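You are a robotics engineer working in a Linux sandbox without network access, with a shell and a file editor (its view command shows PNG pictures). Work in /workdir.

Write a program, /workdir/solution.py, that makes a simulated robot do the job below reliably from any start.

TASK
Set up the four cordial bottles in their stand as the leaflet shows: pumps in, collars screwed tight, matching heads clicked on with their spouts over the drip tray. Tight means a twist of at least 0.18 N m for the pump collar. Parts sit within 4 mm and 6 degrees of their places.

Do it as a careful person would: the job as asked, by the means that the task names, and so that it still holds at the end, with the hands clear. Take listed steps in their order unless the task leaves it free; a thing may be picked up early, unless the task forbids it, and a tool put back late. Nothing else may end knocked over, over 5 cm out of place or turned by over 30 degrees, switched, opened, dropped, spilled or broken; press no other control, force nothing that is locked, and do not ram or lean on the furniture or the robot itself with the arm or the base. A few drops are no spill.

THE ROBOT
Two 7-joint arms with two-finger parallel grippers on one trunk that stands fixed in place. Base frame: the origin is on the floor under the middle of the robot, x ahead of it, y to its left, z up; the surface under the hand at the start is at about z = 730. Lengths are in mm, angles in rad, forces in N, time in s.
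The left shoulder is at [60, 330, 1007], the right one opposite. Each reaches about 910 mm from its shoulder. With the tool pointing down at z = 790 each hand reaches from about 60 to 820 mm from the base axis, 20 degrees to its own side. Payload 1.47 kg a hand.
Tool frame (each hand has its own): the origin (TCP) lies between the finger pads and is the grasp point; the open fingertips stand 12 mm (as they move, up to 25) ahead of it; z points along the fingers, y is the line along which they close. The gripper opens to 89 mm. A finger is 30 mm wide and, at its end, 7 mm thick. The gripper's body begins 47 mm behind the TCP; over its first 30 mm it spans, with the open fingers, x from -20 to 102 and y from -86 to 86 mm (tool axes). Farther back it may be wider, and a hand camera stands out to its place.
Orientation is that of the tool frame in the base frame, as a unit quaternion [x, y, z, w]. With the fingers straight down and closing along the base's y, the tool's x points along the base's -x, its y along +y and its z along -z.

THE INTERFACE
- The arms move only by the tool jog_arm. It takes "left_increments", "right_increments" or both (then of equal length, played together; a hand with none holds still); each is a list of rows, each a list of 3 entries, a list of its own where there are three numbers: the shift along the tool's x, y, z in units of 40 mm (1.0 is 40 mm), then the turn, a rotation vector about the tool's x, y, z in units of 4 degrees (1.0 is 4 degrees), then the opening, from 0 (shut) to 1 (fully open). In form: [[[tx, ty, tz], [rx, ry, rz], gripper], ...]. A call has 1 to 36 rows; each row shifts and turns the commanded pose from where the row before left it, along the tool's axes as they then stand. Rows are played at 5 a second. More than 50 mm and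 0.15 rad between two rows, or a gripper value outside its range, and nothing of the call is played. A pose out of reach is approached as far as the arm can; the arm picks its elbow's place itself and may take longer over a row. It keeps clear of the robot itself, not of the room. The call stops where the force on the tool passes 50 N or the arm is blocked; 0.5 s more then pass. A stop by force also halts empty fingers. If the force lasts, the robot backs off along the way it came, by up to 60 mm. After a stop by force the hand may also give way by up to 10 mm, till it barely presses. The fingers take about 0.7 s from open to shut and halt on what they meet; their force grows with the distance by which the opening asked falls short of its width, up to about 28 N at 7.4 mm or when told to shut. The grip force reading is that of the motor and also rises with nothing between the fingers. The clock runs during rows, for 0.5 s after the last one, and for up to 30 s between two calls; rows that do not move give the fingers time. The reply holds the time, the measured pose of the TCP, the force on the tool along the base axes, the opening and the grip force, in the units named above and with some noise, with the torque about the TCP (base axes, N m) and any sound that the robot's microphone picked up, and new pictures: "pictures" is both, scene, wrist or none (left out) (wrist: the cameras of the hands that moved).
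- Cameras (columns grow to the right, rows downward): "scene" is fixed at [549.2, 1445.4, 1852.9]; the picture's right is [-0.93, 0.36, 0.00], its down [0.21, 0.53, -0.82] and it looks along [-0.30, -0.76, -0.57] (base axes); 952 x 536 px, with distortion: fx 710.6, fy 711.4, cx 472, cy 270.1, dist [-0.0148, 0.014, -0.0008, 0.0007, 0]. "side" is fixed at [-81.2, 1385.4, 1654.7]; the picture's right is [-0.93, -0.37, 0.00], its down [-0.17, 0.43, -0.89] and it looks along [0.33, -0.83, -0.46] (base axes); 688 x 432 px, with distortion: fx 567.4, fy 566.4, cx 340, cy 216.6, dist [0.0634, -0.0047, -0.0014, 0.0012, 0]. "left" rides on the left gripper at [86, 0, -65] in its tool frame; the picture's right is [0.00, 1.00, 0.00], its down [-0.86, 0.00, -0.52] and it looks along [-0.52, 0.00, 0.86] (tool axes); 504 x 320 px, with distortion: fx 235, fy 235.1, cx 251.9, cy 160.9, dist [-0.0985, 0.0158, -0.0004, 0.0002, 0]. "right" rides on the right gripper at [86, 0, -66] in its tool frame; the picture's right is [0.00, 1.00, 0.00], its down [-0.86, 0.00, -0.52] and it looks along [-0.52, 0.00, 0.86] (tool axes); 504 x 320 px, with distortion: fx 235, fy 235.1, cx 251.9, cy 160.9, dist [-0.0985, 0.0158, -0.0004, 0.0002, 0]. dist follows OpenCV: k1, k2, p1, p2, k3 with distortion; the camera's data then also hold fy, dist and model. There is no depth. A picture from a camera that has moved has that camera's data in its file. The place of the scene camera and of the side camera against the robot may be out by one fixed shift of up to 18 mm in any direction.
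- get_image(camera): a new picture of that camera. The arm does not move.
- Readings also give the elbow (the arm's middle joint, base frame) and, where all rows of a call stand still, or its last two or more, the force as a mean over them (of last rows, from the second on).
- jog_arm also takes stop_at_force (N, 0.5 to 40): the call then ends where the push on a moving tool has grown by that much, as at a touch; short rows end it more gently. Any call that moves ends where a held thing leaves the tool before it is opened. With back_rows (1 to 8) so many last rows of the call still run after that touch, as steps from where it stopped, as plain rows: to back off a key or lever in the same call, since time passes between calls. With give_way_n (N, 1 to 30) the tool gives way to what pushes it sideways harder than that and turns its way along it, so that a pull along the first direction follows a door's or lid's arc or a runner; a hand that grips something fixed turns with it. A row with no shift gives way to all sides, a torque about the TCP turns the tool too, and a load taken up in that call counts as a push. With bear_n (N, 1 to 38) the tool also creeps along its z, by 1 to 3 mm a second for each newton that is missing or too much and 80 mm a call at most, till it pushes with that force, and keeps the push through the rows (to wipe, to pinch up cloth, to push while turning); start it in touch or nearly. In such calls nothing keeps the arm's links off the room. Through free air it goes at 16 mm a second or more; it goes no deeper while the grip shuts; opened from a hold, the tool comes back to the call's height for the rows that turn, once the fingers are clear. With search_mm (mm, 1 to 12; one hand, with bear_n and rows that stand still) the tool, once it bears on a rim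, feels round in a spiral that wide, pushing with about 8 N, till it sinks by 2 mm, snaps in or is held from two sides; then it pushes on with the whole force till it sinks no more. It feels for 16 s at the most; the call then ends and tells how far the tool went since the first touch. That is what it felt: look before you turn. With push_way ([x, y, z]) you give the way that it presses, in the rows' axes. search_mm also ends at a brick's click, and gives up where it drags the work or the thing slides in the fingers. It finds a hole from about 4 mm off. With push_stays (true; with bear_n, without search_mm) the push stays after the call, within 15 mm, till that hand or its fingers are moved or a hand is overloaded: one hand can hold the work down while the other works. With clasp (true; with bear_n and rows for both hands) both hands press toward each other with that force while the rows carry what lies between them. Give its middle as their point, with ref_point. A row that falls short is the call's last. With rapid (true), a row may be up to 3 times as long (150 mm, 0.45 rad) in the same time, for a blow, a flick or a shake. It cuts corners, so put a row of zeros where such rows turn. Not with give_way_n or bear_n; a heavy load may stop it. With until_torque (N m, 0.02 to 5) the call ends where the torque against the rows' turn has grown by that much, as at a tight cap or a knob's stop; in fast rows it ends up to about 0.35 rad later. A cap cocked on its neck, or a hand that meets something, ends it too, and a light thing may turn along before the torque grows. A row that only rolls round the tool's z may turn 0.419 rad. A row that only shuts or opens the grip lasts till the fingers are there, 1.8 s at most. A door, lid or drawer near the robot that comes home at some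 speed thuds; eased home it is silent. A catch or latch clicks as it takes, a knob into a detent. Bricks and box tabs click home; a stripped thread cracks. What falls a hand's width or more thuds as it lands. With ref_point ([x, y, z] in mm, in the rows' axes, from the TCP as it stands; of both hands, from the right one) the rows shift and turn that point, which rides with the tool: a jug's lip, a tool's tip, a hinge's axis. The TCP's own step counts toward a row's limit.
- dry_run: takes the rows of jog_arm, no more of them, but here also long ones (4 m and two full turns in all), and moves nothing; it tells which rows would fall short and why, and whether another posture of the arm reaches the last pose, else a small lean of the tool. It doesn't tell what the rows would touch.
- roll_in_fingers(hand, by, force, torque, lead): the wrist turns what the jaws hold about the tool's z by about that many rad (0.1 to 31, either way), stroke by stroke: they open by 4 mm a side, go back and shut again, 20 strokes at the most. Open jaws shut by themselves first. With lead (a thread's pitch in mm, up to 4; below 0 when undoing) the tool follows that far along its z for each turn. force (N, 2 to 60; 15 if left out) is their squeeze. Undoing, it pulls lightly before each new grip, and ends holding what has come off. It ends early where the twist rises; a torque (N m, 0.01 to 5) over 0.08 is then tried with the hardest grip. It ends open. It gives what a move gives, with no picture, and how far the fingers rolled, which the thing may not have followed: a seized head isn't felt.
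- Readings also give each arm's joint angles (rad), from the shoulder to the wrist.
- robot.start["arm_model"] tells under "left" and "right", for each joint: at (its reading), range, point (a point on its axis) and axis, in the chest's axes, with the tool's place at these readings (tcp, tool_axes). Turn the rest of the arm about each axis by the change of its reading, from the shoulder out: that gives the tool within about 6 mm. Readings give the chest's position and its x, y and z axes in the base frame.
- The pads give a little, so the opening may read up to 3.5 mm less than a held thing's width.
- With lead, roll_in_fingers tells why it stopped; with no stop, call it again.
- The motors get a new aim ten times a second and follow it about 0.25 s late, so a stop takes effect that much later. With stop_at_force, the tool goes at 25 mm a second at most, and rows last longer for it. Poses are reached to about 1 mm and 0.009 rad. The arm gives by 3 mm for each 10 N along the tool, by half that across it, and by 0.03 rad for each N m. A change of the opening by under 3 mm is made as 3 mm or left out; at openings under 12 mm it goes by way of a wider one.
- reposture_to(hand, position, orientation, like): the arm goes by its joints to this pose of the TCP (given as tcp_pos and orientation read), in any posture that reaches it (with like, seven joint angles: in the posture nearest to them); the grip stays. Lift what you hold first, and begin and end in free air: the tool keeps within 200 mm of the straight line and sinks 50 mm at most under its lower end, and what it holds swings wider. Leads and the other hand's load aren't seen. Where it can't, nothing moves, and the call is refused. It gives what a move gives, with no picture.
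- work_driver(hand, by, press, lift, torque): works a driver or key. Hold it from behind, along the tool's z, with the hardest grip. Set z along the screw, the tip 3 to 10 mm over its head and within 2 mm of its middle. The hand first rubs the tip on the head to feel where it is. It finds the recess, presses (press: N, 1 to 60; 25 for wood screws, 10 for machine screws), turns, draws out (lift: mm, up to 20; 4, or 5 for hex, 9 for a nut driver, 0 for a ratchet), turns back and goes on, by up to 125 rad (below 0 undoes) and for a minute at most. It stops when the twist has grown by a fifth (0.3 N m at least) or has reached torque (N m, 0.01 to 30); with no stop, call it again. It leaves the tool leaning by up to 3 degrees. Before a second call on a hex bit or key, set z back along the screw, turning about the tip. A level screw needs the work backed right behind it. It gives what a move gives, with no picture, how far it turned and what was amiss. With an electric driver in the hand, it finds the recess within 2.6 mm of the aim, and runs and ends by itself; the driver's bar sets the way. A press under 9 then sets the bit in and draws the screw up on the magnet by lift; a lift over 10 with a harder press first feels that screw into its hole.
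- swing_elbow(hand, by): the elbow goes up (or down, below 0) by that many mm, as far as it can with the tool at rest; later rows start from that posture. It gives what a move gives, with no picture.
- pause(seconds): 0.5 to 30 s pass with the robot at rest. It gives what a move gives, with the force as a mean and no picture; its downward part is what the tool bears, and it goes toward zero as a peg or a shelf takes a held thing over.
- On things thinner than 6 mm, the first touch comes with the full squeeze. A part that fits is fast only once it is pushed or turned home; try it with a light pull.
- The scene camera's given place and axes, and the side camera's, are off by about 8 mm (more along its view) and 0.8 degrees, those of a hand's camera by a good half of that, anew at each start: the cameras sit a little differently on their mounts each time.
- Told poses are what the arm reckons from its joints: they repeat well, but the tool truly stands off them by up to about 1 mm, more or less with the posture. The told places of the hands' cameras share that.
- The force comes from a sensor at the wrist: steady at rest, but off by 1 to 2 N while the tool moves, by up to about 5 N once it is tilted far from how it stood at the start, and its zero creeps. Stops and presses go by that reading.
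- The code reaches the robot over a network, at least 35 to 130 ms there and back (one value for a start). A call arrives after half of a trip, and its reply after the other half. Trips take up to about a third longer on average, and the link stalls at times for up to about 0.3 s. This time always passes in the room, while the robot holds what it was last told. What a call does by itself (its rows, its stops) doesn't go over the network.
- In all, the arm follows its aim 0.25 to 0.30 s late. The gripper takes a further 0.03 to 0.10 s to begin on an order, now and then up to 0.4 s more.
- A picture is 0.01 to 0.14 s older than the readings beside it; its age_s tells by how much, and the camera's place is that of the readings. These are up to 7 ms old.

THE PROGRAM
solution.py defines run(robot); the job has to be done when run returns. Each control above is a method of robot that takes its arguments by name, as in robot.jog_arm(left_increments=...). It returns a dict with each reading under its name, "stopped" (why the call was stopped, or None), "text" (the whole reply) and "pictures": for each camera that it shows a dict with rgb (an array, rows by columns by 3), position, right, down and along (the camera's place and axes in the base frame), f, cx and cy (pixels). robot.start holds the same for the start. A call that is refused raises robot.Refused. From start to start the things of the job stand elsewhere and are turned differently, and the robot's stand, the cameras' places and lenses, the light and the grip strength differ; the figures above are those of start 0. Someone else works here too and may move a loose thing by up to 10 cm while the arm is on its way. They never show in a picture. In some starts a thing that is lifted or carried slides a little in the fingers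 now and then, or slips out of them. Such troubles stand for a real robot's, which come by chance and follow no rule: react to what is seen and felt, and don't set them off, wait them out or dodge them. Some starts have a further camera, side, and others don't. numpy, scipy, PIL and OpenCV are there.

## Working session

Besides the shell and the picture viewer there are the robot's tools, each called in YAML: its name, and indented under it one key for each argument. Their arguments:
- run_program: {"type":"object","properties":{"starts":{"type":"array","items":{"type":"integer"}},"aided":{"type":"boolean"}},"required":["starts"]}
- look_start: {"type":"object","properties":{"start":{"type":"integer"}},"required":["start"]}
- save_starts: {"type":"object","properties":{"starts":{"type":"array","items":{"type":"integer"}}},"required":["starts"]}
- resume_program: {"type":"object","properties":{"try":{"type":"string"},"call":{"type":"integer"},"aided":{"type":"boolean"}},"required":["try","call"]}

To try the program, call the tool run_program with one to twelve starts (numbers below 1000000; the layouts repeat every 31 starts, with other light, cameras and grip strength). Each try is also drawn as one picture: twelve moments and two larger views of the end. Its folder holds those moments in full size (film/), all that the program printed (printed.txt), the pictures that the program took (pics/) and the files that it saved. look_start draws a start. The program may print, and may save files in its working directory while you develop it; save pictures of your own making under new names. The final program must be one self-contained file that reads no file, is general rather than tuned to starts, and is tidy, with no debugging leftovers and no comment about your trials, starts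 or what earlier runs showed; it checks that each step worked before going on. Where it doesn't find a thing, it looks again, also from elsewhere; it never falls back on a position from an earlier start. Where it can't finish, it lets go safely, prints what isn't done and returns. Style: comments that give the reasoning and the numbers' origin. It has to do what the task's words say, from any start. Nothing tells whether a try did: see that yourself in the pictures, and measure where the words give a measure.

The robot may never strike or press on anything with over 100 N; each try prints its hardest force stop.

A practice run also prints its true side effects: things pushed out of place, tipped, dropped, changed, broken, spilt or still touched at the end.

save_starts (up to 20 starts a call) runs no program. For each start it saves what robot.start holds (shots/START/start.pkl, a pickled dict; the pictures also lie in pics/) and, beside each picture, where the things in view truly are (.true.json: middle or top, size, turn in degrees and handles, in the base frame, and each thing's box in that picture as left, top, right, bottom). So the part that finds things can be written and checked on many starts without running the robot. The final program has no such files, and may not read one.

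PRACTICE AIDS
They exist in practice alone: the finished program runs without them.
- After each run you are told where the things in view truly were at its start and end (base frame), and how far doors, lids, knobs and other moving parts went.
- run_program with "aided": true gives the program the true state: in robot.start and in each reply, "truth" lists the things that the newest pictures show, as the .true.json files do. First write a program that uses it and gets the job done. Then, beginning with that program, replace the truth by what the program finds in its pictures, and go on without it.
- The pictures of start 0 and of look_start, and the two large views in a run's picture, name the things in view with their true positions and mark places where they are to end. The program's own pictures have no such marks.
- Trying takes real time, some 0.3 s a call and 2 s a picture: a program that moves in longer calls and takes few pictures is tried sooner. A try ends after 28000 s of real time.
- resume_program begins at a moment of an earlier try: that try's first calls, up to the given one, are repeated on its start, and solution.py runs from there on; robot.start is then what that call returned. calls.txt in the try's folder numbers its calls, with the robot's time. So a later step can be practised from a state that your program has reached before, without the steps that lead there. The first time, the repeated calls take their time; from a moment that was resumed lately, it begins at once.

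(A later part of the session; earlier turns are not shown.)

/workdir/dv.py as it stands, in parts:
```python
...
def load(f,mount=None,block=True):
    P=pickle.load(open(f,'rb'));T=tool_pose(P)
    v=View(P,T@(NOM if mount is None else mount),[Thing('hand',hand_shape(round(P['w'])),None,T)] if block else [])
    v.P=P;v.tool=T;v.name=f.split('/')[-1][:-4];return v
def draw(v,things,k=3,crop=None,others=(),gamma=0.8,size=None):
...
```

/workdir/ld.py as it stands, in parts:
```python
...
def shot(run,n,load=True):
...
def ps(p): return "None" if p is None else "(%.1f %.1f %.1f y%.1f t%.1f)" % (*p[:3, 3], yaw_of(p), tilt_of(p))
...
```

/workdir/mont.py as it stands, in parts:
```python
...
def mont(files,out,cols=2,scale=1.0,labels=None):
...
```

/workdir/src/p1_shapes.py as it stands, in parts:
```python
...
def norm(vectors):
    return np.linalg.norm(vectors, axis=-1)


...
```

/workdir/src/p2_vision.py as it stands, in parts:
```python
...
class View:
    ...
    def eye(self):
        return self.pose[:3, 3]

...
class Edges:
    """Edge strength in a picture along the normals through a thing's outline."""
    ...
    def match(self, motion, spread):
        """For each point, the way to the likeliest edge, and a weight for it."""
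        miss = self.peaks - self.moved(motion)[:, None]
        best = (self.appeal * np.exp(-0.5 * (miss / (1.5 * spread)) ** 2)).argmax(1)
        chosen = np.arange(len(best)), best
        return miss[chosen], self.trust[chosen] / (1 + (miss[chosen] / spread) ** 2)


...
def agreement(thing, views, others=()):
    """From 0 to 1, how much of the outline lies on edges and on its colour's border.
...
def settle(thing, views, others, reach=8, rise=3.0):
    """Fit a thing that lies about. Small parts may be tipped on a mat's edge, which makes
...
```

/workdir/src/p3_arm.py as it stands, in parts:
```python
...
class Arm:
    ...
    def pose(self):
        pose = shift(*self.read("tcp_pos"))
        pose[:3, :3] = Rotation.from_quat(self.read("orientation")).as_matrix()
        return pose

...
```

```bash
cd /workdir && cat dv.py t3.py t5.py ed.py mis.sh ov.py; ls runs; df -h . | tail -1
```

```text
# offline helpers
import os;os.environ["OMP_NUM_THREADS"]=os.environ["OPENBLAS_NUM_THREADS"]="1"
import pickle,glob,time,sys,os
for _f in sorted(glob.glob('/workdir/src/p[12]*.py')): exec(open(_f).read())
from mont import mont
def cam_pose(P):
    T=shift(*P['position']);u,_,v=np.linalg.svd(np.stack([P['right'],P['down'],P['along']],1));T[:3,:3]=u@v;return T
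def tool_pose(P):
    T=shift(*P['tcp']);T[:3,:3]=P['R'];return T
NOM=np.eye(4);_a=np.radians(31.2);NOM[:3,:3]=np.array([[0,1,0],[-np.cos(_a),0,-np.sin(_a)],[-np.sin(_a),0,np.cos(_a)]]).T;NOM[:3,3]=86.2,0,-66.6
def load(f,mount=None,block=True):
    P=pickle.load(open(f,'rb'));T=tool_pose(P)
    v=View(P,T@(NOM if mount is None else mount),[Thing('hand',hand_shape(round(P['w'])),None,T)] if block else [])
    v.P=P;v.tool=T;v.name=f.split('/')[-1][:-4];return v
def draw(v,things,k=3,crop=None,others=(),gamma=0.8,size=None):
    c0=np.zeros(2);sz=CANVAS
    if crop is not None:
        px=v.project(apply(crop.pose,crop.shape.points));lo,hi=px.min(0),px.max(0);s=max(hi-lo)*1.15+16
        c0=(lo+hi)/2-s/2;sz=np.array([s,s]);k=size/s
    M=np.array([[k,0,-k*c0[0]],[0,k,-k*c0[1]]])
    im=cv2.warpAffine(np.clip(v.rgb[:,:,::-1],0,1)**gamma,M,tuple(int(round(x*k)) for x in sz),flags=cv2.INTER_CUBIC)
    im=np.uint8(np.clip(im,0,1)*255)
    for t in things:
        p,n,o=outline(t,v,[x for x in list(things)+list(others) if x is not t])
        for q,oo in zip((v.project(p)-c0)*k,o): cv2.circle(im,tuple(np.int32(np.clip(q,-1e4,1e4)*16).tolist()),10,(255,0,255) if oo else (255,255,0),-1,cv2.LINE_AA,4)
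    return im
COLS=['teal','green','red','yellow']
def true_things(T):
    out=[];n={}
    for t in T:
        i=n.get(t['name'],0);n[t['name']]=i+1
        sh,col={'bottle stand':(STAND,'brown'),'cordial bottle':(BOTTLE,COLS[i]),'pump':(PUMP,'white'),'pump collar':(COLLAR,'black'),'pump head':(HEAD,COLS[i])}.get(t['name'],(None,None))
        if sh is None: continue
        x=Thing(t['name']+str(i),sh,col,shift(*t['centre'])@turn('z',t['yaw'])@shift(0,22.5*(sh is HEAD),-t['size'][2]/2));x.tilt=t['tilt']
        if not x.tilt: x.pose[2,3]=t['foot_top_z'][0]
        out.append(x)
    ps=np.array([x.pose[:3,3] for x in out if x.shape is PUMP])
    if len(ps)==4:
        d=ps[3]-ps[0];x=Thing('rack',RACK,'edge',shift(*ps.mean(0)[:2],MAT)@turn('z',np.degrees(np.arctan2(d[1],d[0]))));x.tilt=0;out.append(x)
    return out
SURV={int(d.split('start')[1]):d for d in glob.glob('/workdir/runs/009_*')+glob.glob('/workdir/runs/010_*')}
def survey(s,mounts=None):
    d=SURV[s];S=pickle.load(open(d+'/start.pkl','rb'));out=[]
    if mounts is None and os.path.exists('/workdir/mounts.pkl'): mounts=pickle.load(open('/workdir/mounts.pkl','rb'))
    for c in 'LR':
        vs=[load(f,mounts[s,c] if mounts else None) for f in sorted(glob.glob(d+f'/{c}?.pkl'))];g=white_balance(vs)
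        for v in vs: v.gain=g
        out+=vs
    return out,true_things(S['truth'])
def maskpic(v):
    im=np.zeros(v.rgb.shape,np.float32)+0.25
    for c,col in (('paper',(.6,.4,.4)),('brown',(.1,.3,.6)),('black',(1,0,1)),('white',(1,1,1)),('red',(0,0,1)),('green',(0,1,0)),('teal',(1,1,0)),('yellow',(0,1,1))):
        m=v.mask(c)[...,None];im=im*(1-m)+m*np.array(col)
    return np.uint8(255*im*v.clear[...,None])
# offline survey test
from ld import *
import types
M=pickle.load(open('mounts.pkl','rb'))
def fake_scene(cls=Job,s=0):
    st=pickle.load(open(f'shots/{s%31}/start.pkl','rb'));return cls(types.SimpleNamespace(start=st,Refused=ValueError))
if __name__=='__main__':
  for s in map(int,sys.argv[1:]):
    t0=time.time();vs,T=survey(s);J=fake_scene(s=s)
    for a,c in zip(J.arms,'LR'): a.mount=M[s,c]
    J.park=lambda a:0;J.tour=lambda a:[v for v in vs if v.name[0]==a.side[0].upper()]
    J.survey();row=''
    for t in J.things:
        tr=[x for x in T if x.shape is t.shape and x.colour==t.colour]
        if t.pose is None: row+=' MISSING '+t.name;continue
        row+=' %s%d'%(t.name.split()[-1][0],100*agreement(t,vs,J.known(t)))
        if tr:
            x=min(tr,key=lambda x:norm(t.middle-x.middle));e=t.middle-x.middle
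            if x.tilt or tilt_of(t.pose)>1: row+='/t%d:%d'%(tilt_of(t.pose),x.tilt)
            if norm(e)>2.2 and not x.tilt: row+='!%s'%e.round(0)
    print(s,'%.0fs'%(time.time()-t0),row,flush=True);pickle.dump([t.pose for t in J.things],open(f'v/known{s}.pkl','wb'))
from ld import *
rng=np.random.default_rng(0);R=collections.defaultdict(list)
def meas(t,v,o):
    out=[]
    for bc,sp in((False,.8),(True,1.3)):
        e=Edges(t,v,o,2,bc)
        if not len(e.points): return None
        w=e.match(np.eye(4),sp)[1];out+=[w.sum()/(len(w)+20),max(w.sum()-norm((w-w.mean())@e.normals),0)/(len(w)+20)]
    return out+[np.sqrt(out[0]*out[2]),np.sqrt(out[1]*out[3])]
for r in sys.argv[1:]:
    for n in shots(r)[9:]:
        v=shot(r,n,False);L=v.D['load']
        if v.D['pose'][2,3]>1045 and L is None: continue
        for i,t in enumerate(v.T):
            if i<3 or t.pose is None: continue
            top=apply(t.pose,np.array([(0,0,t.shape.high[2]-15)]))[0]
            if norm(top-v.eye)<230 and norm(v.project(top)-CANVAS/2)<90:
                o=[x for x in v.T if x is not t and x.pose is not None]
                kind=t.name.split()[-1]+(' held' if L==i else ' loose' if t.pose[2,3]<745 else ' seated')
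                if L is not None and L!=i: continue
                m=meas(fitted(t,[v],shift(*t.middle),(2,2,0,0,0,.03),o,4),v,o)
                if m: R[kind].append(m)
                if 'loose' in kind:
                    for k in range(3):
                        a=rng.uniform(0,7);d=rng.uniform(20,50);g=t.at(shift(d*np.cos(a),d*np.sin(a))@t.pose);h=settle(g,[v],o,8,.1)
                        m=meas(h,v,o)
                        if m and norm(h.middle-g.middle)<8: R[kind+' NEG'].append(m)
print('edge, edge-1s, col, col-1s, gm, gm-1s')
for k in sorted(R):
    a=np.array(R[k]);print('%-18s'%k,len(a),'max' if 'NEG' in k else 'min',(a.max(0) if 'NEG' in k else a.min(0)).round(2),'med',np.median(a,0).round(2))
class F:
    def __init__(s,n):
        import glob;s.f=glob.glob(f'/workdir/src/{n}*')[0];s.s=open(s.f).read()
    def rep(s,a,b):
        assert s.s.count(a)>=1,a
        s.s=s.s.replace(a,b);s.w();return s
    def cut(s,a,b,new):
        i=s.s.index(a);j=s.s.index(b,i+1) if b else len(s.s)
        s.s=s.s[:i]+new+s.s[j:];s.w();return s
    def w(s): open(s.f,'w').write(s.s)
# mis.sh rundir N : context before each mishap
grep -v ' stock ' runs/$1/log.txt | grep -B${2:-6} MISHAP | sed 's/the force on the tool changed by as much as was asked.*/TOUCH/' | cut -c1-${3:-200}
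import sys,glob
from mont import mont
d=glob.glob('/workdir/runs/'+sys.argv[1])[0]
mont([f'{d}/o{int(n):03d}.jpg' for n in sys.argv[2:]],'/workdir/v/a.png',min(5,len(sys.argv)-2),1,sys.argv[2:])
003_start0
004_start19
005_start19
006_start19
007_start19
008_start19
009_start0
009_start10
009_start14
009_start3
009_start7
009_start9
010_start16
010_start17
010_start18
010_start21
010_start22
010_start24
010_start26
010_start28
010_start29
010_start30
010_start4
010_start6
011_start31
011_start34
011_start35
011_start38
011_start45
011_start49
011_start53
011_start57
012_start19
012_start2
013_start19
013_start2
013_start5
013_start9
/dev/vda        252G  2.4G   79G   3% /
```

```bash
cd /workdir && ls start0/pics; for s in 19 2 5 9; do echo == $s; grep -E "down:|MISHAP|INSTALL|TIGHTEN|END" runs/013_start$s/log.txt | cut -c1-150; done
```

```text
000_left.json
000_left.png
000_right.json
000_right.png
000_scene.json
000_scene.png
000_side.json
000_side.png
== 19
[28 54s] INSTALL teal bottle -> teal cpu 45
[48 117s]   down: left 3.9 lateral [ 0.6 -0.1] F [ 0.5 -0.1  1.4]
[55 126s]   down: left 3.9 lateral [-0.2 -0.1] F [ 0.2 -0.4  0.9]
[62 136s]   down: left 3.8 lateral [-0.5 -0. ] F [-0.1 -0.1  1.8]
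[63 137s] MISHAP the teal bottle does not go into its seat
[87 190s] INSTALL teal bottle -> teal cpu 54
[97 209s]   down: left 3.8 lateral [0.2 0. ] F [0.3 0.2 0.9]
[104 218s]   down: left 3.8 lateral [-0.5  0.1] F [-0.6 -1.7  1.1]
[111 228s]   down: left 3.6 lateral [ 0.2 -0.1] F [-0.1 -0.1  1.2]
[112 229s] MISHAP the teal bottle does not go into its seat
[136 282s] INSTALL teal bottle -> teal cpu 61
[146 301s]   down: left 3.5 lateral [-0.2 -0.3] F [ 0.  -0.2  1.4]
[149 304s] INSTALL green bottle -> green cpu 62
[171 333s]   down: left 8.0 lateral [ 0.1 -0.8] F [-0.1 -2.6 -1.5]
[178 342s]   down: left 2.4 lateral [-0.1 -1.3] F [ 0.5 -2.4  2.2]
[181 345s] INSTALL red bottle -> red cpu 65
[203 378s]   down: left 2.9 lateral [ 0.1 -1.7] F [-0.1 -2.7  0.2]
[206 381s] INSTALL yellow bottle -> yellow cpu 68
[228 411s]   down: left 3.8 lateral [0.5 0.2] F [-0.3  0.6  1. ]
[235 420s]   down: left 3.5 lateral [ 0.7 -0.5] F [0.3 0.  0.7]
[238 423s] INSTALL pump -> teal cpu 73
[261 471s]   down: left -0.2 lateral [-0.  -0.2] F [0.1 0.  0.6]
[264 474s] INSTALL pump -> green cpu 77
[283 508s]   down: left -0.0 lateral [-0.4  0.9] F [-0.6  0.2  0.3]
[286 511s] INSTALL pump -> red cpu 80
[306 546s]   down: left -0.3 lateral [0.2 0.6] F [-0.4  0.1  0.8]
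[309 549s] INSTALL pump -> yellow cpu 84
[329 581s]   down: left -0.2 lateral [0.1 0.6] F [-0.2 -0.1  0.6]
[332 584s] INSTALL collar -> teal cpu 95
[352 627s]   down: left 0.6 lateral [1.2 0.4] F [-0.3  0.5  0.7]
[355 630s] TIGHTEN teal
[365 700s] INSTALL collar -> green cpu 110
[386 743s]   down: left 1.3 lateral [0.6 1. ] F [0.2 0.  0.6]
[389 746s] TIGHTEN green
[399 816s] INSTALL collar -> red cpu 121
[405 839s] MISHAP the collar is not where it was
[433 892s] INSTALL collar -> yellow cpu 134
[437 914s] MISHAP the collar is not where it was
[437 914s] END cpu 138
== 2
[28 55s] INSTALL teal bottle -> teal cpu 46
[48 116s]   down: left 2.9 lateral [ 0.1 -0.4] F [-0.1 -0.2  1. ]
[51 119s] INSTALL green bottle -> green cpu 49
[72 152s]   down: left 1.8 lateral [ 0.4 -0.4] F [ 1.  -0.5  1.8]
[75 154s] INSTALL red bottle -> red cpu 52
[97 186s]   down: left 1.7 lateral [ 1.2 -0.3] F [ 1.7 -0.9  0.7]
[100 189s] INSTALL yellow bottle -> yellow cpu 54
[122 219s]   down: left 43.5 lateral [0.8 0.1] F [0.  0.  0.9]
[129 225s]   down: left 43.4 lateral [ 1.2 -0. ] F [0.1 0.1 0.2]
[137 238s]   down: left 43.4 lateral [-0.1 -0.5] F [ 0.3 -0.3  0.6]
[139 246s] MISHAP the yellow bottle does not go into its seat
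[163 296s] INSTALL yellow bottle -> yellow cpu 62
[173 311s]   down: left 42.9 lateral [0.2 0.6] F [-0.1  0.1  0.5]
[180 318s]   down: left 43.0 lateral [-0.8 -0.2] F [0.1 0.2 0.6]
[188 334s]   down: left 39.5 lateral [ 0.9 -0.1] F [0.  0.2 0. ]
[193 357s] INSTALL pump -> teal cpu 67
[216 399s]   down: left -4.2 lateral [1.  0.7] F [-0.7 -0.5  3.3]
[219 403s] INSTALL pump -> green cpu 72
[241 440s]   down: left -0.2 lateral [ 0.2 -0.4] F [-0.1 -0.3  0.9]
[244 443s] INSTALL pump -> red cpu 76
[264 475s]   down: left -2.7 lateral [ 0.  -0.2] F [ 0.3 -0.4  0.8]
[267 478s] INSTALL pump -> yellow cpu 79
[287 508s]   down: left -3.1 lateral [ 0.4 -0.7] F [-0.5 -0.1  0.9]
[290 511s] INSTALL collar -> teal cpu 90
[310 553s]   down: left 0.2 lateral [0.5 0.4] F [ 0.  -0.1  0.8]
[313 556s] TIGHTEN teal
[324 631s] INSTALL collar -> green cpu 103
[335 662s] MISHAP the right arm refused a move: it found no way there; nothing moved
[335 662s] END cpu 108
== 5
[28 59s] INSTALL teal bottle -> teal cpu 40
[48 119s]   down: left 1.6 lateral [ 0.7 -0.9] F [ 0.1 -0.2  1.3]
[51 122s] INSTALL green bottle -> green cpu 43
[73 152s]   down: left 1.5 lateral [0.3 0.9] F [0.1 0.8 1.1]
[76 155s] INSTALL red bottle -> red cpu 45
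[98 190s]   down: left 0.9 lateral [ 1.1 -0.4] F [ 0.  -0.3  0.6]
[101 193s] INSTALL yellow bottle -> yellow cpu 47
[123 224s]   down: left 1.1 lateral [-0.1  0.6] F [-0.3  0.7  1.5]
[126 227s] INSTALL pump -> teal cpu 55
[148 268s]   down: left 0.1 lateral [0.8 1. ] F [0.1 0.3 0.4]
[151 271s] INSTALL pump -> green cpu 60
[155 285s] MISHAP the pump is not where it was
[183 344s] INSTALL pump -> red cpu 68
[186 357s] MISHAP the pump is not where it was
[214 415s] INSTALL pump -> yellow cpu 75
[217 427s] MISHAP the pump is not where it was
[245 485s] INSTALL pump -> green cpu 83
[248 498s] MISHAP the pump is not where it was
[248 498s] END cpu 85
== 9
[28 57s] INSTALL teal bottle -> teal cpu 45
[48 116s]   down: left 1.8 lateral [ 0.7 -0.5] F [-0.3  0.   0.5]
[51 119s] INSTALL green bottle -> green cpu 47
[73 150s]   down: left 3.7 lateral [ 0.1 -1.6] F [ 0.1 -2.   1.8]
[80 159s]   down: left 3.6 lateral [ 0.6 -1.7] F [ 0.1 -1.3  1.1]
[87 168s]   down: left 3.8 lateral [-0. -2.] F [ 0.3 -1.8  0.8]
[88 170s] MISHAP the green bottle does not go into its seat
[112 221s] INSTALL green bottle -> green cpu 54
[122 240s]   down: left 3.6 lateral [ 0.5 -0.2] F [-0.2 -0.2  1.2]
[129 249s]   down: left 3.4 lateral [-0.  -0.4] F [0.2 0.1 0.8]
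[132 252s] INSTALL red bottle -> red cpu 55
[155 292s]   down: left -2.2 lateral [ 0.5 -1. ] F [-0.5 -2.2  1.7]
[158 295s] INSTALL yellow bottle -> yellow cpu 58
[179 332s]   down: left 3.5 lateral [ 0.5 -0.6] F [-0.7  0.3  1.2]
[186 341s]   down: left 3.4 lateral [ 0.2 -0.2] F [-0.5  0.4  1.4]
[189 344s] INSTALL pump -> teal cpu 63
[212 387s]   down: left -2.5 lateral [-0.2  0.1] F [0.4 0.3 3.4]
[215 391s] INSTALL pump -> green cpu 66
[228 413s] MISHAP a pose is out of the right arm's reach
[257 477s] INSTALL pump -> green cpu 73
[266 498s]   down: left -3.2 lateral [0.3 0.3] F [-0.4 -0.6  3.1]
[269 501s] INSTALL pump -> red cpu 74
[289 534s]   down: left -2.9 lateral [ 0.4 -0.2] F [-0.9 -0.3  5.4]
[293 538s] INSTALL pump -> yellow cpu 77
[313 572s]   down: left -2.8 lateral [ 0.3 -0.4] F [-0.4 -0.2  0.6]
[316 575s] INSTALL collar -> teal cpu 86
[336 613s]   down: left 1.1 lateral [0.6 0.1] F [-0.2 -0.3  0.9]
[339 616s] TIGHTEN teal
[349 685s] INSTALL collar -> green cpu 96
[354 705s] MISHAP the collar is not where it was
[382 760s] INSTALL collar -> red cpu 109
[388 784s] MISHAP the collar is not where it was
[388 784s] END cpu 112
```

View /workdir/start0/pics/000_scene.png

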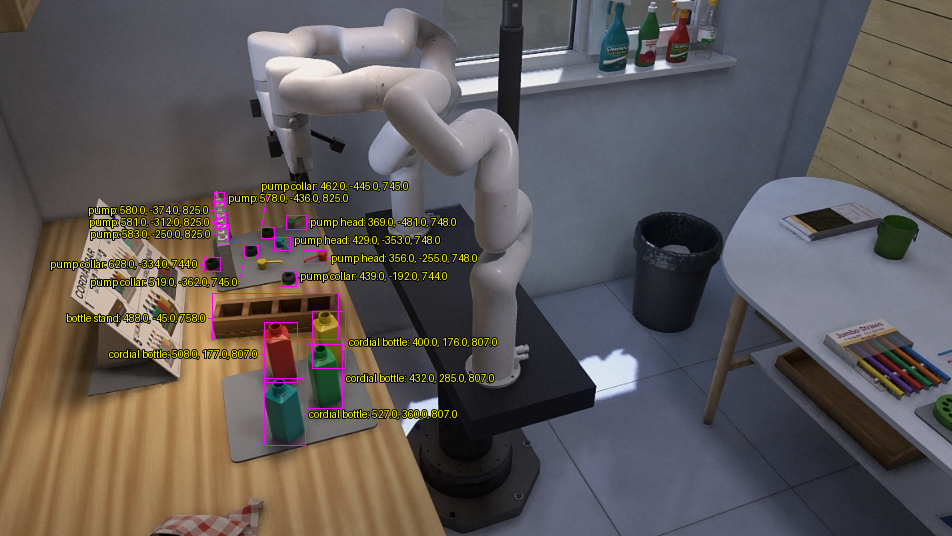

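```bash
cd /workdir && time python3 t5.py 013_start19 013_start2 013_start5 013_start9
```

```text
edge, edge-1s, col, col-1s, gm, gm-1s
bottle held        3 min [0.33 0.16 0.23 0.03 0.28 0.07] med [0.5  0.47 0.52 0.47 0.51 0.47]
bottle loose       31 min [0.41 0.37 0.36 0.22 0.39 0.31] med [0.46 0.43 0.55 0.49 0.51 0.46]
bottle loose NEG   75 max [0.21 0.2  0.22 0.17 0.19 0.15] med [0.09 0.08 0.02 0.01 0.04 0.02]
bottle seated      68 min [0.29 0.2  0.12 0.06 0.19 0.13] med [0.47 0.43 0.31 0.22 0.38 0.3 ]
collar held        13 min [0.5  0.42 0.1  0.03 0.23 0.1 ] med [0.61 0.57 0.46 0.4  0.52 0.47]
collar loose       18 min [0.41 0.39 0.15 0.13 0.3  0.26] med [0.58 0.54 0.4  0.37 0.47 0.44]
collar loose NEG   47 max [0.18 0.13 0.08 0.03 0.12 0.07] med [0.06 0.04 0.01 0.   0.02 0.01]
collar seated      16 min [0.43 0.35 0.3  0.22 0.37 0.29] med [0.54 0.49 0.42 0.36 0.48 0.43]
head loose         3 min [0.56 0.5  0.5  0.44 0.53 0.47] med [0.56 0.51 0.6  0.55 0.59 0.54]
head loose NEG     8 max [0.14 0.08 0.07 0.01 0.09 0.02] med [0.06 0.04 0.   0.   0.   0.  ]
pump held          45 min [0.43 0.36 0.52 0.44 0.48 0.4 ] med [0.53 0.48 0.61 0.57 0.57 0.53]
pump loose         42 min [0.39 0.36 0.47 0.45 0.43 0.4 ] med [0.52 0.48 0.58 0.55 0.55 0.52]
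pump loose NEG     100 max [0.28 0.23 0.34 0.28 0.31 0.26] med [0.11 0.08 0.13 0.1  0.12 0.09]
pump seated        29 min [0.17 0.15 0.24 0.21 0.2  0.18] med [0.56 0.51 0.61 0.57 0.58 0.54]
real	0m12.447s
user	0m12.693s
sys	0m0.576s
```

```bash
cd /workdir && bash mis.sh 013_start19 4 220 | tail -14; bash mis.sh 013_start9 4 220 | tail -14; bash mis.sh 013_start5 3 220 | tail -14
```

```text
[112 229s]      . l jog_  (492.4 185.0 913.7 y-178.4 t0.2) w 52.1 F [ 0.6  0.8 -1.4] T [-0.12  0.08  0.01] 
[112 229s] MISHAP the teal bottle does not go into its seat
--
[403 837s]      . l repo  (533.6 -143.2 961.0 y30.3 t15.2) w 52.1 F [ 1.   0.4 -0.6] T [-0.05  0.11  0.01] 
[404 838s]      . l repo  (533.8 -143.1 831.0 y29.9 t15.0) w 52.1 F [ 1.   0.4 -0.7] T [-0.06  0.11  0.01] 
[405 839s]      . l jog_  (533.8 -143.1 831.1 y29.9 t15.0) w 52.1 F [ 0.9  0.7 -1.1] T [-0.08  0.08  0.  ] 
[405 839s]   refit#149 collar (536.4 -142.0 736.0 y0.0 t0.0) d [ 0.9 -0.1  0. ] agr [0.21 0.17] ERR [ 0.4 -0.   0.5] tilt 0
[405 839s] MISHAP the collar is not where it was
--
[435 912s]      . l repo  (533.6 -141.9 962.4 y30.1 t15.1) w 52.1 F [ 1.   1.7 -1. ] T [-0.2   0.1  -0.03] 
[436 913s]      . l repo  (533.9 -142.0 832.5 y30.0 t15.1) w 52.1 F [ 1.7  1.5 -1. ] T [-0.21  0.2  -0.01] 
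[437 914s]      . l jog_  (533.9 -142.2 832.6 y30.1 t15.1) w 52.1 F [ 1.5  1.2 -0.7] T [-0.15  0.17 -0.01] 
[437 914s]   refit#150 collar (536.4 -142.3 736.0 y0.0 t0.0) d [ 0.9 -0.8 -0. ] agr [0.21 0.16] ERR [ 0.4 -0.3  0.5] tilt 0
[437 914s] MISHAP the collar is not where it was
[228 413s]   refit#64 green bottle (549.2 66.1 746.0 y93.6 t0.0) d [0.2 0.4 0. ] agr [0.54] ERR [ 0.2 -0.9  0. ] tilt 0
[228 413s] MISHAP a pose is out of the right arm's reach
--
[352 703s]      . l repo  (506.1 -170.7 958.7 y120.1 t0.2) w 51.9 F [ 0.6 -0.5  0.3] T [ 0.07  0.09 -0.01] 
[353 704s]      . l repo  (507.4 -170.1 829.3 y120.3 t0.1) w 51.9 F [0.6 0.  0.1] T [0.02 0.09 0.01] 
[354 705s]      . l jog_  (507.4 -170.0 829.0 y120.3 t0.1) w 51.9 F [ 0.6 -0.2 -0.2] T [ 0.04  0.08 -0.01] 
[354 705s]   refit#120 collar (507.0 -170.4 736.0 y-0.0 t0.0) d [ 0.1 -0.2 -0. ] agr [0.2  0.15] ERR [0.  0.6 0.5] tilt 0
[354 705s] MISHAP the collar is not where it was
--
[386 781s]   refit#121 collar (507.1 -170.8 736.0 y-0.0 t0.0) d [ 0.1 -0.5 -0. ] agr [0.32 0.26] ERR [0.1 0.2 0.5] tilt 0
[387 783s]      . l jog_ {'stop_at_force': 6} (507.3 -170.4 791.9 y44.9 t0.3) w 51.9 F [ 0.1 -0.4  0.3] T [ 0.07  0.01 -0.01] 
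[388 784s]      . l jog_  (507.5 -170.4 792.1 y44.9 t0.3) w 51.9 F [ 0.2 -0.3  0.2] T [ 0.05  0.02 -0.01] 
[388 784s]   refit#122 collar (507.1 -170.6 736.0 y-0.0 t0.0) d [0.1 0.2 0. ] agr [0.26 0.24] ERR [0.1 0.4 0.5] tilt 0
[388 784s] MISHAP the collar is not where it was
[186 357s]      . r jog_  (695.2 -217.8 966.1 y-169.3 t30.0) w 31.3 F [-0.3 -0.3 -0.1] T [ 0.06 -0.02  0.02] 
[186 357s]   refit#47 pump rack (701.0 -185.3 736.0 y90.8 t0.0) d [-0.  0.  0.] agr [0. 0. 0. 0.] 
[186 357s]   refit#48 pump (701.4 -216.4 744.0 y90.8 t0.0) d [-0.  0.  0.] agr [0.] ERR [-0.6 -0.4 -0. ] tilt 0
[186 357s] MISHAP the pump is not where it was
--
[217 427s]      . r jog_  (698.5 -216.3 965.2 y-169.3 t15.1) w 30.7 F [-0.2 -0.2  0. ] T [ 0.04 -0.02  0.01] 
[217 427s]   refit#49 pump rack (700.9 -184.6 736.0 y90.8 t0.0) d [ 0.  0. -0.] agr [0. 0. 0. 0.] 
[217 427s]   refit#50 pump (701.2 -215.7 744.0 y90.8 t0.0) d [-0.  0. -0.] agr [0.] ERR [-0.8  0.3 -0. ] tilt 0
[217 427s] MISHAP the pump is not where it was
--
[248 498s]      . r jog_  (695.0 -218.2 966.1 y-169.3 t29.8) w 30.7 F [ 0.  -0.2 -0.1] T [0.04 0.01 0.02] 
[248 498s]   refit#51 pump rack (701.0 -185.5 736.0 y90.9 t0.0) d [-0.  0.  0.] agr [0. 0. 0. 0.] 
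[248 498s]   refit#52 pump (701.7 -216.9 744.0 y90.9 t0.0) d [0. 0. 0.] agr [0.] ERR [-0.3 -0.9 -0. ] tilt 0
[248 498s] MISHAP the pump is not where it was
```

```bash
cd /workdir && cat > t6.py <<'E'
from ld import *
ims=[]
for r,n,c in (('013_start19',405,(536,-142)),('013_start9',354,(507,-170)),('013_start9',388,(507,-170)),('013_start5',186,(701,-216)),('013_start5',217,(701,-216)),('013_start5',155,(701,-216))):
    v=shot(r,n);t=min([t for t in v.T[3:] if t.pose is not None],key=lambda t:norm(t.pose[:2,3]-c));o=[x for x in v.T if x is not t and x.pose is not None]
    g=settle(t,[v],o,8,.1);print(r,n,t.name,ps(g.pose),round(agreement(g,[v],o),2),v.clear.mean().round(2),[ (lambda e:(e.match(np.eye(4),sp)[1].sum()/(len(e.points)+20)).round(2))(Edges(g,v,o,2,bc)) for bc,sp in ((False,.8),(True,1.3))])
    ims.append(draw(v,[g],1.3,others=o))
mont(ims,'v/a.png',2,1)
E
python3 t6.py
```

```text
013_start19 405 collar (536.4 -142.0 736.0 y0.0 t0.0) 0.44 0.84 [0.59, 0.42]
013_start9 354 collar (507.0 -170.4 736.0 y-0.0 t0.0) 0.42 0.84 [0.55, 0.38]
013_start9 388 collar (507.2 -170.3 736.0 y-0.0 t0.0) 0.42 0.84 [0.42, 0.47]
013_start5 186 pump (702.7 -216.8 744.0 y90.8 t0.0) 0.51 0.84 [0.51, 0.58]
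013_start5 217 pump (702.5 -216.5 744.0 y90.8 t0.0) 0.53 0.84 [0.53, 0.6]
013_start5 155 pump (702.5 -216.4 744.0 y90.7 t0.0) 0.49 0.84 [0.49, 0.57]
```

View /workdir/v/a.png

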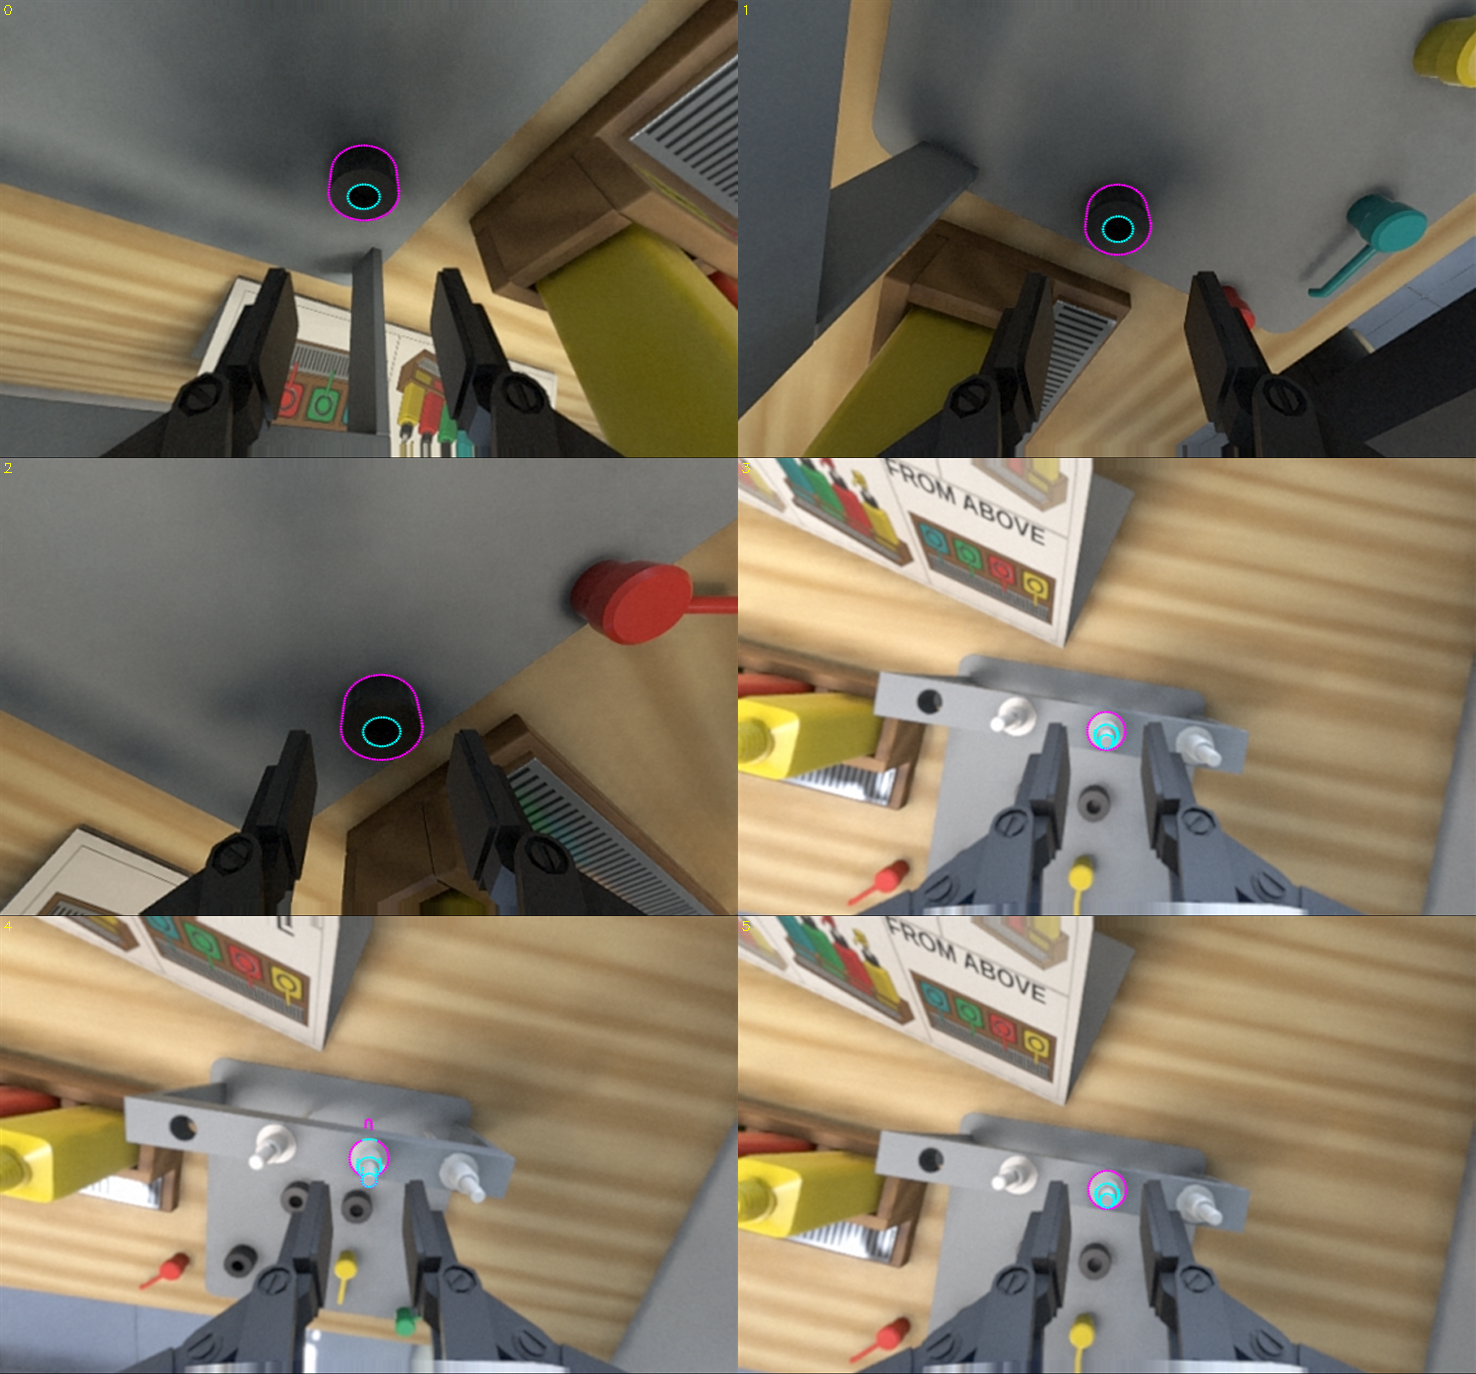

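```bash
cd /workdir && tail -42 runs/013_start2/log.txt | cut -c1-230; sed -n '/^\[212 /,/^\[228 413s\] MISHAP/p' runs/013_start9/log.txt | cut -c1-200 | tail -32
```

```text
           ~~~~~~~~~~~~^^
Refused: it found no way there; nothing moved

The above exception was the direct cause of the following exception:

Traceback (most recent call last):
  File "solution.py", line 1547, in run
    _run(robot)
    ~~~~^^^^^^^
  File "solution.py", line 1469, in run
    Job(robot).work()
    ~~~~~~~~~~~~~~~^^
  File "solution.py", line 1463, in work
    self.recover()
    ~~~~~~~~~~~~^^
  File "solution.py", line 1441, in recover
    self.survey()
    ~~~~~~~~~~~^^
  File "solution.py", line 1525, in g
    r = f(self, *a, **k)
  File "solution.py", line 943, in survey
    self.park(self.arms[1])
    ~~~~~~~~~^^^^^^^^^^^^^^
  File "solution.py", line 867, in park
    self.travel(arm, home)
    ~~~~~~~~~~~^^^^^^^^^^^
  File "solution.py", line 861, in travel
    arm.swing(pose, joints)
    ~~~~~~~~~^^^^^^^^^^^^^^
  File "solution.py", line 672, in swing
    reply = self.call("reposture_to", hand=self.side, position=pose[:3, 3].tolist(),
  File "solution.py", line 1509, in _dcall
    r = _call(self, control, **k); _S["n"] += 1; _S["t"] = r["time"]
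  File "solution.py", line 651, in call
    raise Mishap(f"the {self.side} arm refused a move: {refusal}") from refusal
<run_path>.Mishap: the right arm refused a move: it found no way there; nothing moved

[335 662s] END cpu 108
[212 387s]      . r jog_ {'stop_at_force': 6} (545.6 135.9 922.0 y-127.4 t14.8) w 14.8 F [0.5 0.  2.9] T [ 0.02 -0.06 -0.01] 
[212 387s]   down: left -2.5 lateral [-0.2  0.1] F [0.4 0.3 3.4]
[213 389s]      . r jog_  (545.4 135.9 921.9 y-127.4 t14.8) w 30.4 F [ 0.  -0.2 -0.4] T [ 0.03 -0.03 -0.01] 
[214 390s]      . r jog_  (545.4 136.0 954.1 y-127.4 t14.8) w 30.4 F [ 0.4 -0.3 -0.9] T [0.07 0.04 0.01] 
[215 391s]      . r jog_  (545.5 136.1 954.3 y-127.4 t14.9) w 30.4 F [ 0.3 -0.1 -0.5] T [0.04 0.03 0.  ] 
[215 391s]   confirm#56 pump (545.2 136.6 763.5 y-127.4 t0.6) d [-0.3  0.   0. ] agr [0.49] ERR [-1.  -1.2 -2.5] tilt 0
[215 391s]   confirm off [ 0.1  0.1 -2.5] yaw -0.1
[215 391s] INSTALL pump -> green cpu 66
[215 391s] TAKE pump right cost 8.9 grasp 4.5 foot 0 tool (599.9 -186.6 897.5 y-170.0 t0.0) way [0. 0. 1.]
[216 394s]      . r jog_  (545.5 136.1 954.2 y-127.4 t14.8) w 30.4 F [ 0.3 -0.3 -0.4] T [0.06 0.03 0.  ] 
[217 395s]      . r repo  (545.0 136.1 1013.5 y-127.4 t14.8) w 30.4 F [ 0.1 -0.2 -0.5] T [ 0.04  0.01 -0.01] 
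[218 397s]      . r repo  (600.1 -186.0 961.9 y-169.9 t0.2) w 30.8 F [ 0.1  0.1 -0.6] T [-0.02  0.    0.  ] 
[219 399s]      . r jog_  (599.8 -186.7 962.2 y-169.9 t0.3) w 30.4 F [-0.1  0.  -0.5] T [ 0.   -0.02 -0.01] 
[219 399s]   refit#57 pump rack (599.7 -279.6 736.0 y90.0 t0.0) d [-0.   0.2 -0. ] agr [0.5  0.46 0.59 0.55] 
[219 399s]   refit#58 pump (599.0 -186.6 744.0 y90.0 t0.0) d [-1.  -0.3  0. ] agr [0.47] ERR [-1.   0.4 -0. ] tilt 0
[220 401s]      . r jog_ {'stop_at_force': 6} (599.2 -186.5 925.8 y-169.9 t0.4) w 30.8 F [ 0.2  0.1 -0.6] T [-0.03  0.02  0.01] 
[221 402s]      . r jog_  (599.2 -186.4 925.6 y-169.9 t0.5) w 30.4 F [ 0.  -0.1 -0.7] T [0.   0.   0.01] 
[221 402s]   refit#59 pump rack (599.8 -279.7 736.0 y90.0 t0.0) d [ 0.1 -0.2  0. ] agr [0.46 0.46 0.56 0.56] 
[221 402s]   refit#60 pump (599.1 -186.9 744.0 y90.0 t0.0) d [ 0.  -0.1  0. ] agr [0.46] ERR [-0.9  0.1 -0. ] tilt 0
[222 404s]      . r jog_ {'stop_at_force': 6} (598.8 -186.8 897.6 y-170.4 t0.5) w 30.4 F [ 0.   0.1 -0.5] T [-0.02 -0.01  0.  ] 
[223 405s]      . r jog_  (598.6 -186.9 897.9 y-170.4 t0.5) w 14.8 F [-0.1  0.1 -0.4] T [-0.01 -0.01  0.  ] 
[224 407s]      . r jog_  (598.4 -186.9 1034.2 y-170.4 t0.5) w 14.8 F [ 0.   0.1 -1. ] T [-0.03  0.01  0.  ] 
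[225 408s]      . r jog_  (598.4 -186.8 1034.6 y-170.4 t0.5) w 14.8 F [ 0.1 -0.1 -0.6] T [0. 0. 0.] 
[225 408s]   hold#61 pump change [3.9 0.2 -3.7 | 0.0 2.2 -0.0] vs nominal [3.2 0.2 -4.0 | 0.0 2.6 -0.0] agr 0.64 ERR [-2.9  0.1 -3.9] tilt 0
[225 408s] PLACE right cost 0.3 grasp 4.5 foot 0 tool (548.4 69.3 923.4 y-87.4 t2.6) way [0. 0. 1.]
[226 410s]      . r repo  (598.0 -187.0 1099.7 y-170.4 t0.5) w 14.8 F [ 0.  -0.3 -0.5] T [ 0.04 -0.02 -0.01] 
[227 412s]      . r repo  (554.8 -26.1 1073.7 y-90.1 t30.1) w 14.8 F [ 0.1 -0.7 -0.3] T [ 0.09  0.   -0.03] 
[228 413s]      . r jog_  (554.8 -26.3 1073.6 y-90.2 t29.9) w 14.8 F [ 0.  -0.8 -0.3] T [ 0.11 -0.01 -0.03] 
[228 413s]   hold#62 pump change [-0.0 0.1 0.0 | 0.0 0.0 0.0] vs nominal [3.2 0.3 -4.0 | 0.0 2.6 -0.0] agr 0.53 ERR [ 0.5  0.2 -4.1] tilt 30
[228 413s]   refit#63 stand (523.4 31.8 730.0 y-87.5 t0.0) d [0.2 0.7 0. ] agr [0.44 0.44 0.47 0.5  0.09 0.62] ERR [-0.6  1.8  0. ] tilt 0
[228 413s]   refit#64 green bottle (549.2 66.1 746.0 y93.6 t0.0) d [0.2 0.4 0. ] agr [0.54] ERR [ 0.2 -0.9  0. ] tilt 0
[228 413s] MISHAP a pose is out of the right arm's reach
```

```bash
cd /workdir && tail -8 runs/013_start2/calls.txt | cut -c1-420; python3 - <<'E'
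import pickle,numpy as np
s=pickle.load(open('/workdir/shots/2/start.pkl','rb'))
print(s['arm_model']['right'])
E
```

```text
328 652.8 s reposture_to
329 653.6 s jog_arm
330 655.7 s jog_arm
331 656.5 s jog_arm
332 658.3 s jog_arm
333 660.0 s jog_arm
334 661.4 s jog_arm
335 662.2 s jog_arm
{'at': [1.04283, -0.55501, -0.38711, 2.0628, -0.20054, 1.59959, -2.43927], 'range': [[-3.05433, 3.05433], [-2.02458, 2.05949], [-3.05433, 3.05433], [-0.05236, 3.15905], [-3.05433, 3.05433], [-1.65806, 3.10669], [-3.05433, 3.05433]], 'point': [[60.0, -330.0, 0.0], [60.0, -330.0, 0.0], [-17.8, -463.4, 249.0], [20.2, -437.7, 274.6], [289.6, -229.4, 360.4], [289.6, -229.4, 360.4], [347.5, -180.2, 263.4]], 'axis': [[0.0, 0.0, 1.0], [-0.8638, 0.5038, 0.0], [-0.2655, -0.4552, 0.8499], [-0.6382, 0.7437, 0.199], [0.7623, 0.6466, 0.0287], [-0.6468, 0.7626, -0.0001], [0.0, -0.0001, -1.0]], 'slides': [False, False, False, False, False, False, False], 'tcp': [347.5, -180.3, 113.6], 'tool_axes': [[-1.0, -0.001, 0.0], [-0.001, 1.0, -0.0001], [0.0, -0.0001, -1.0]]}
```

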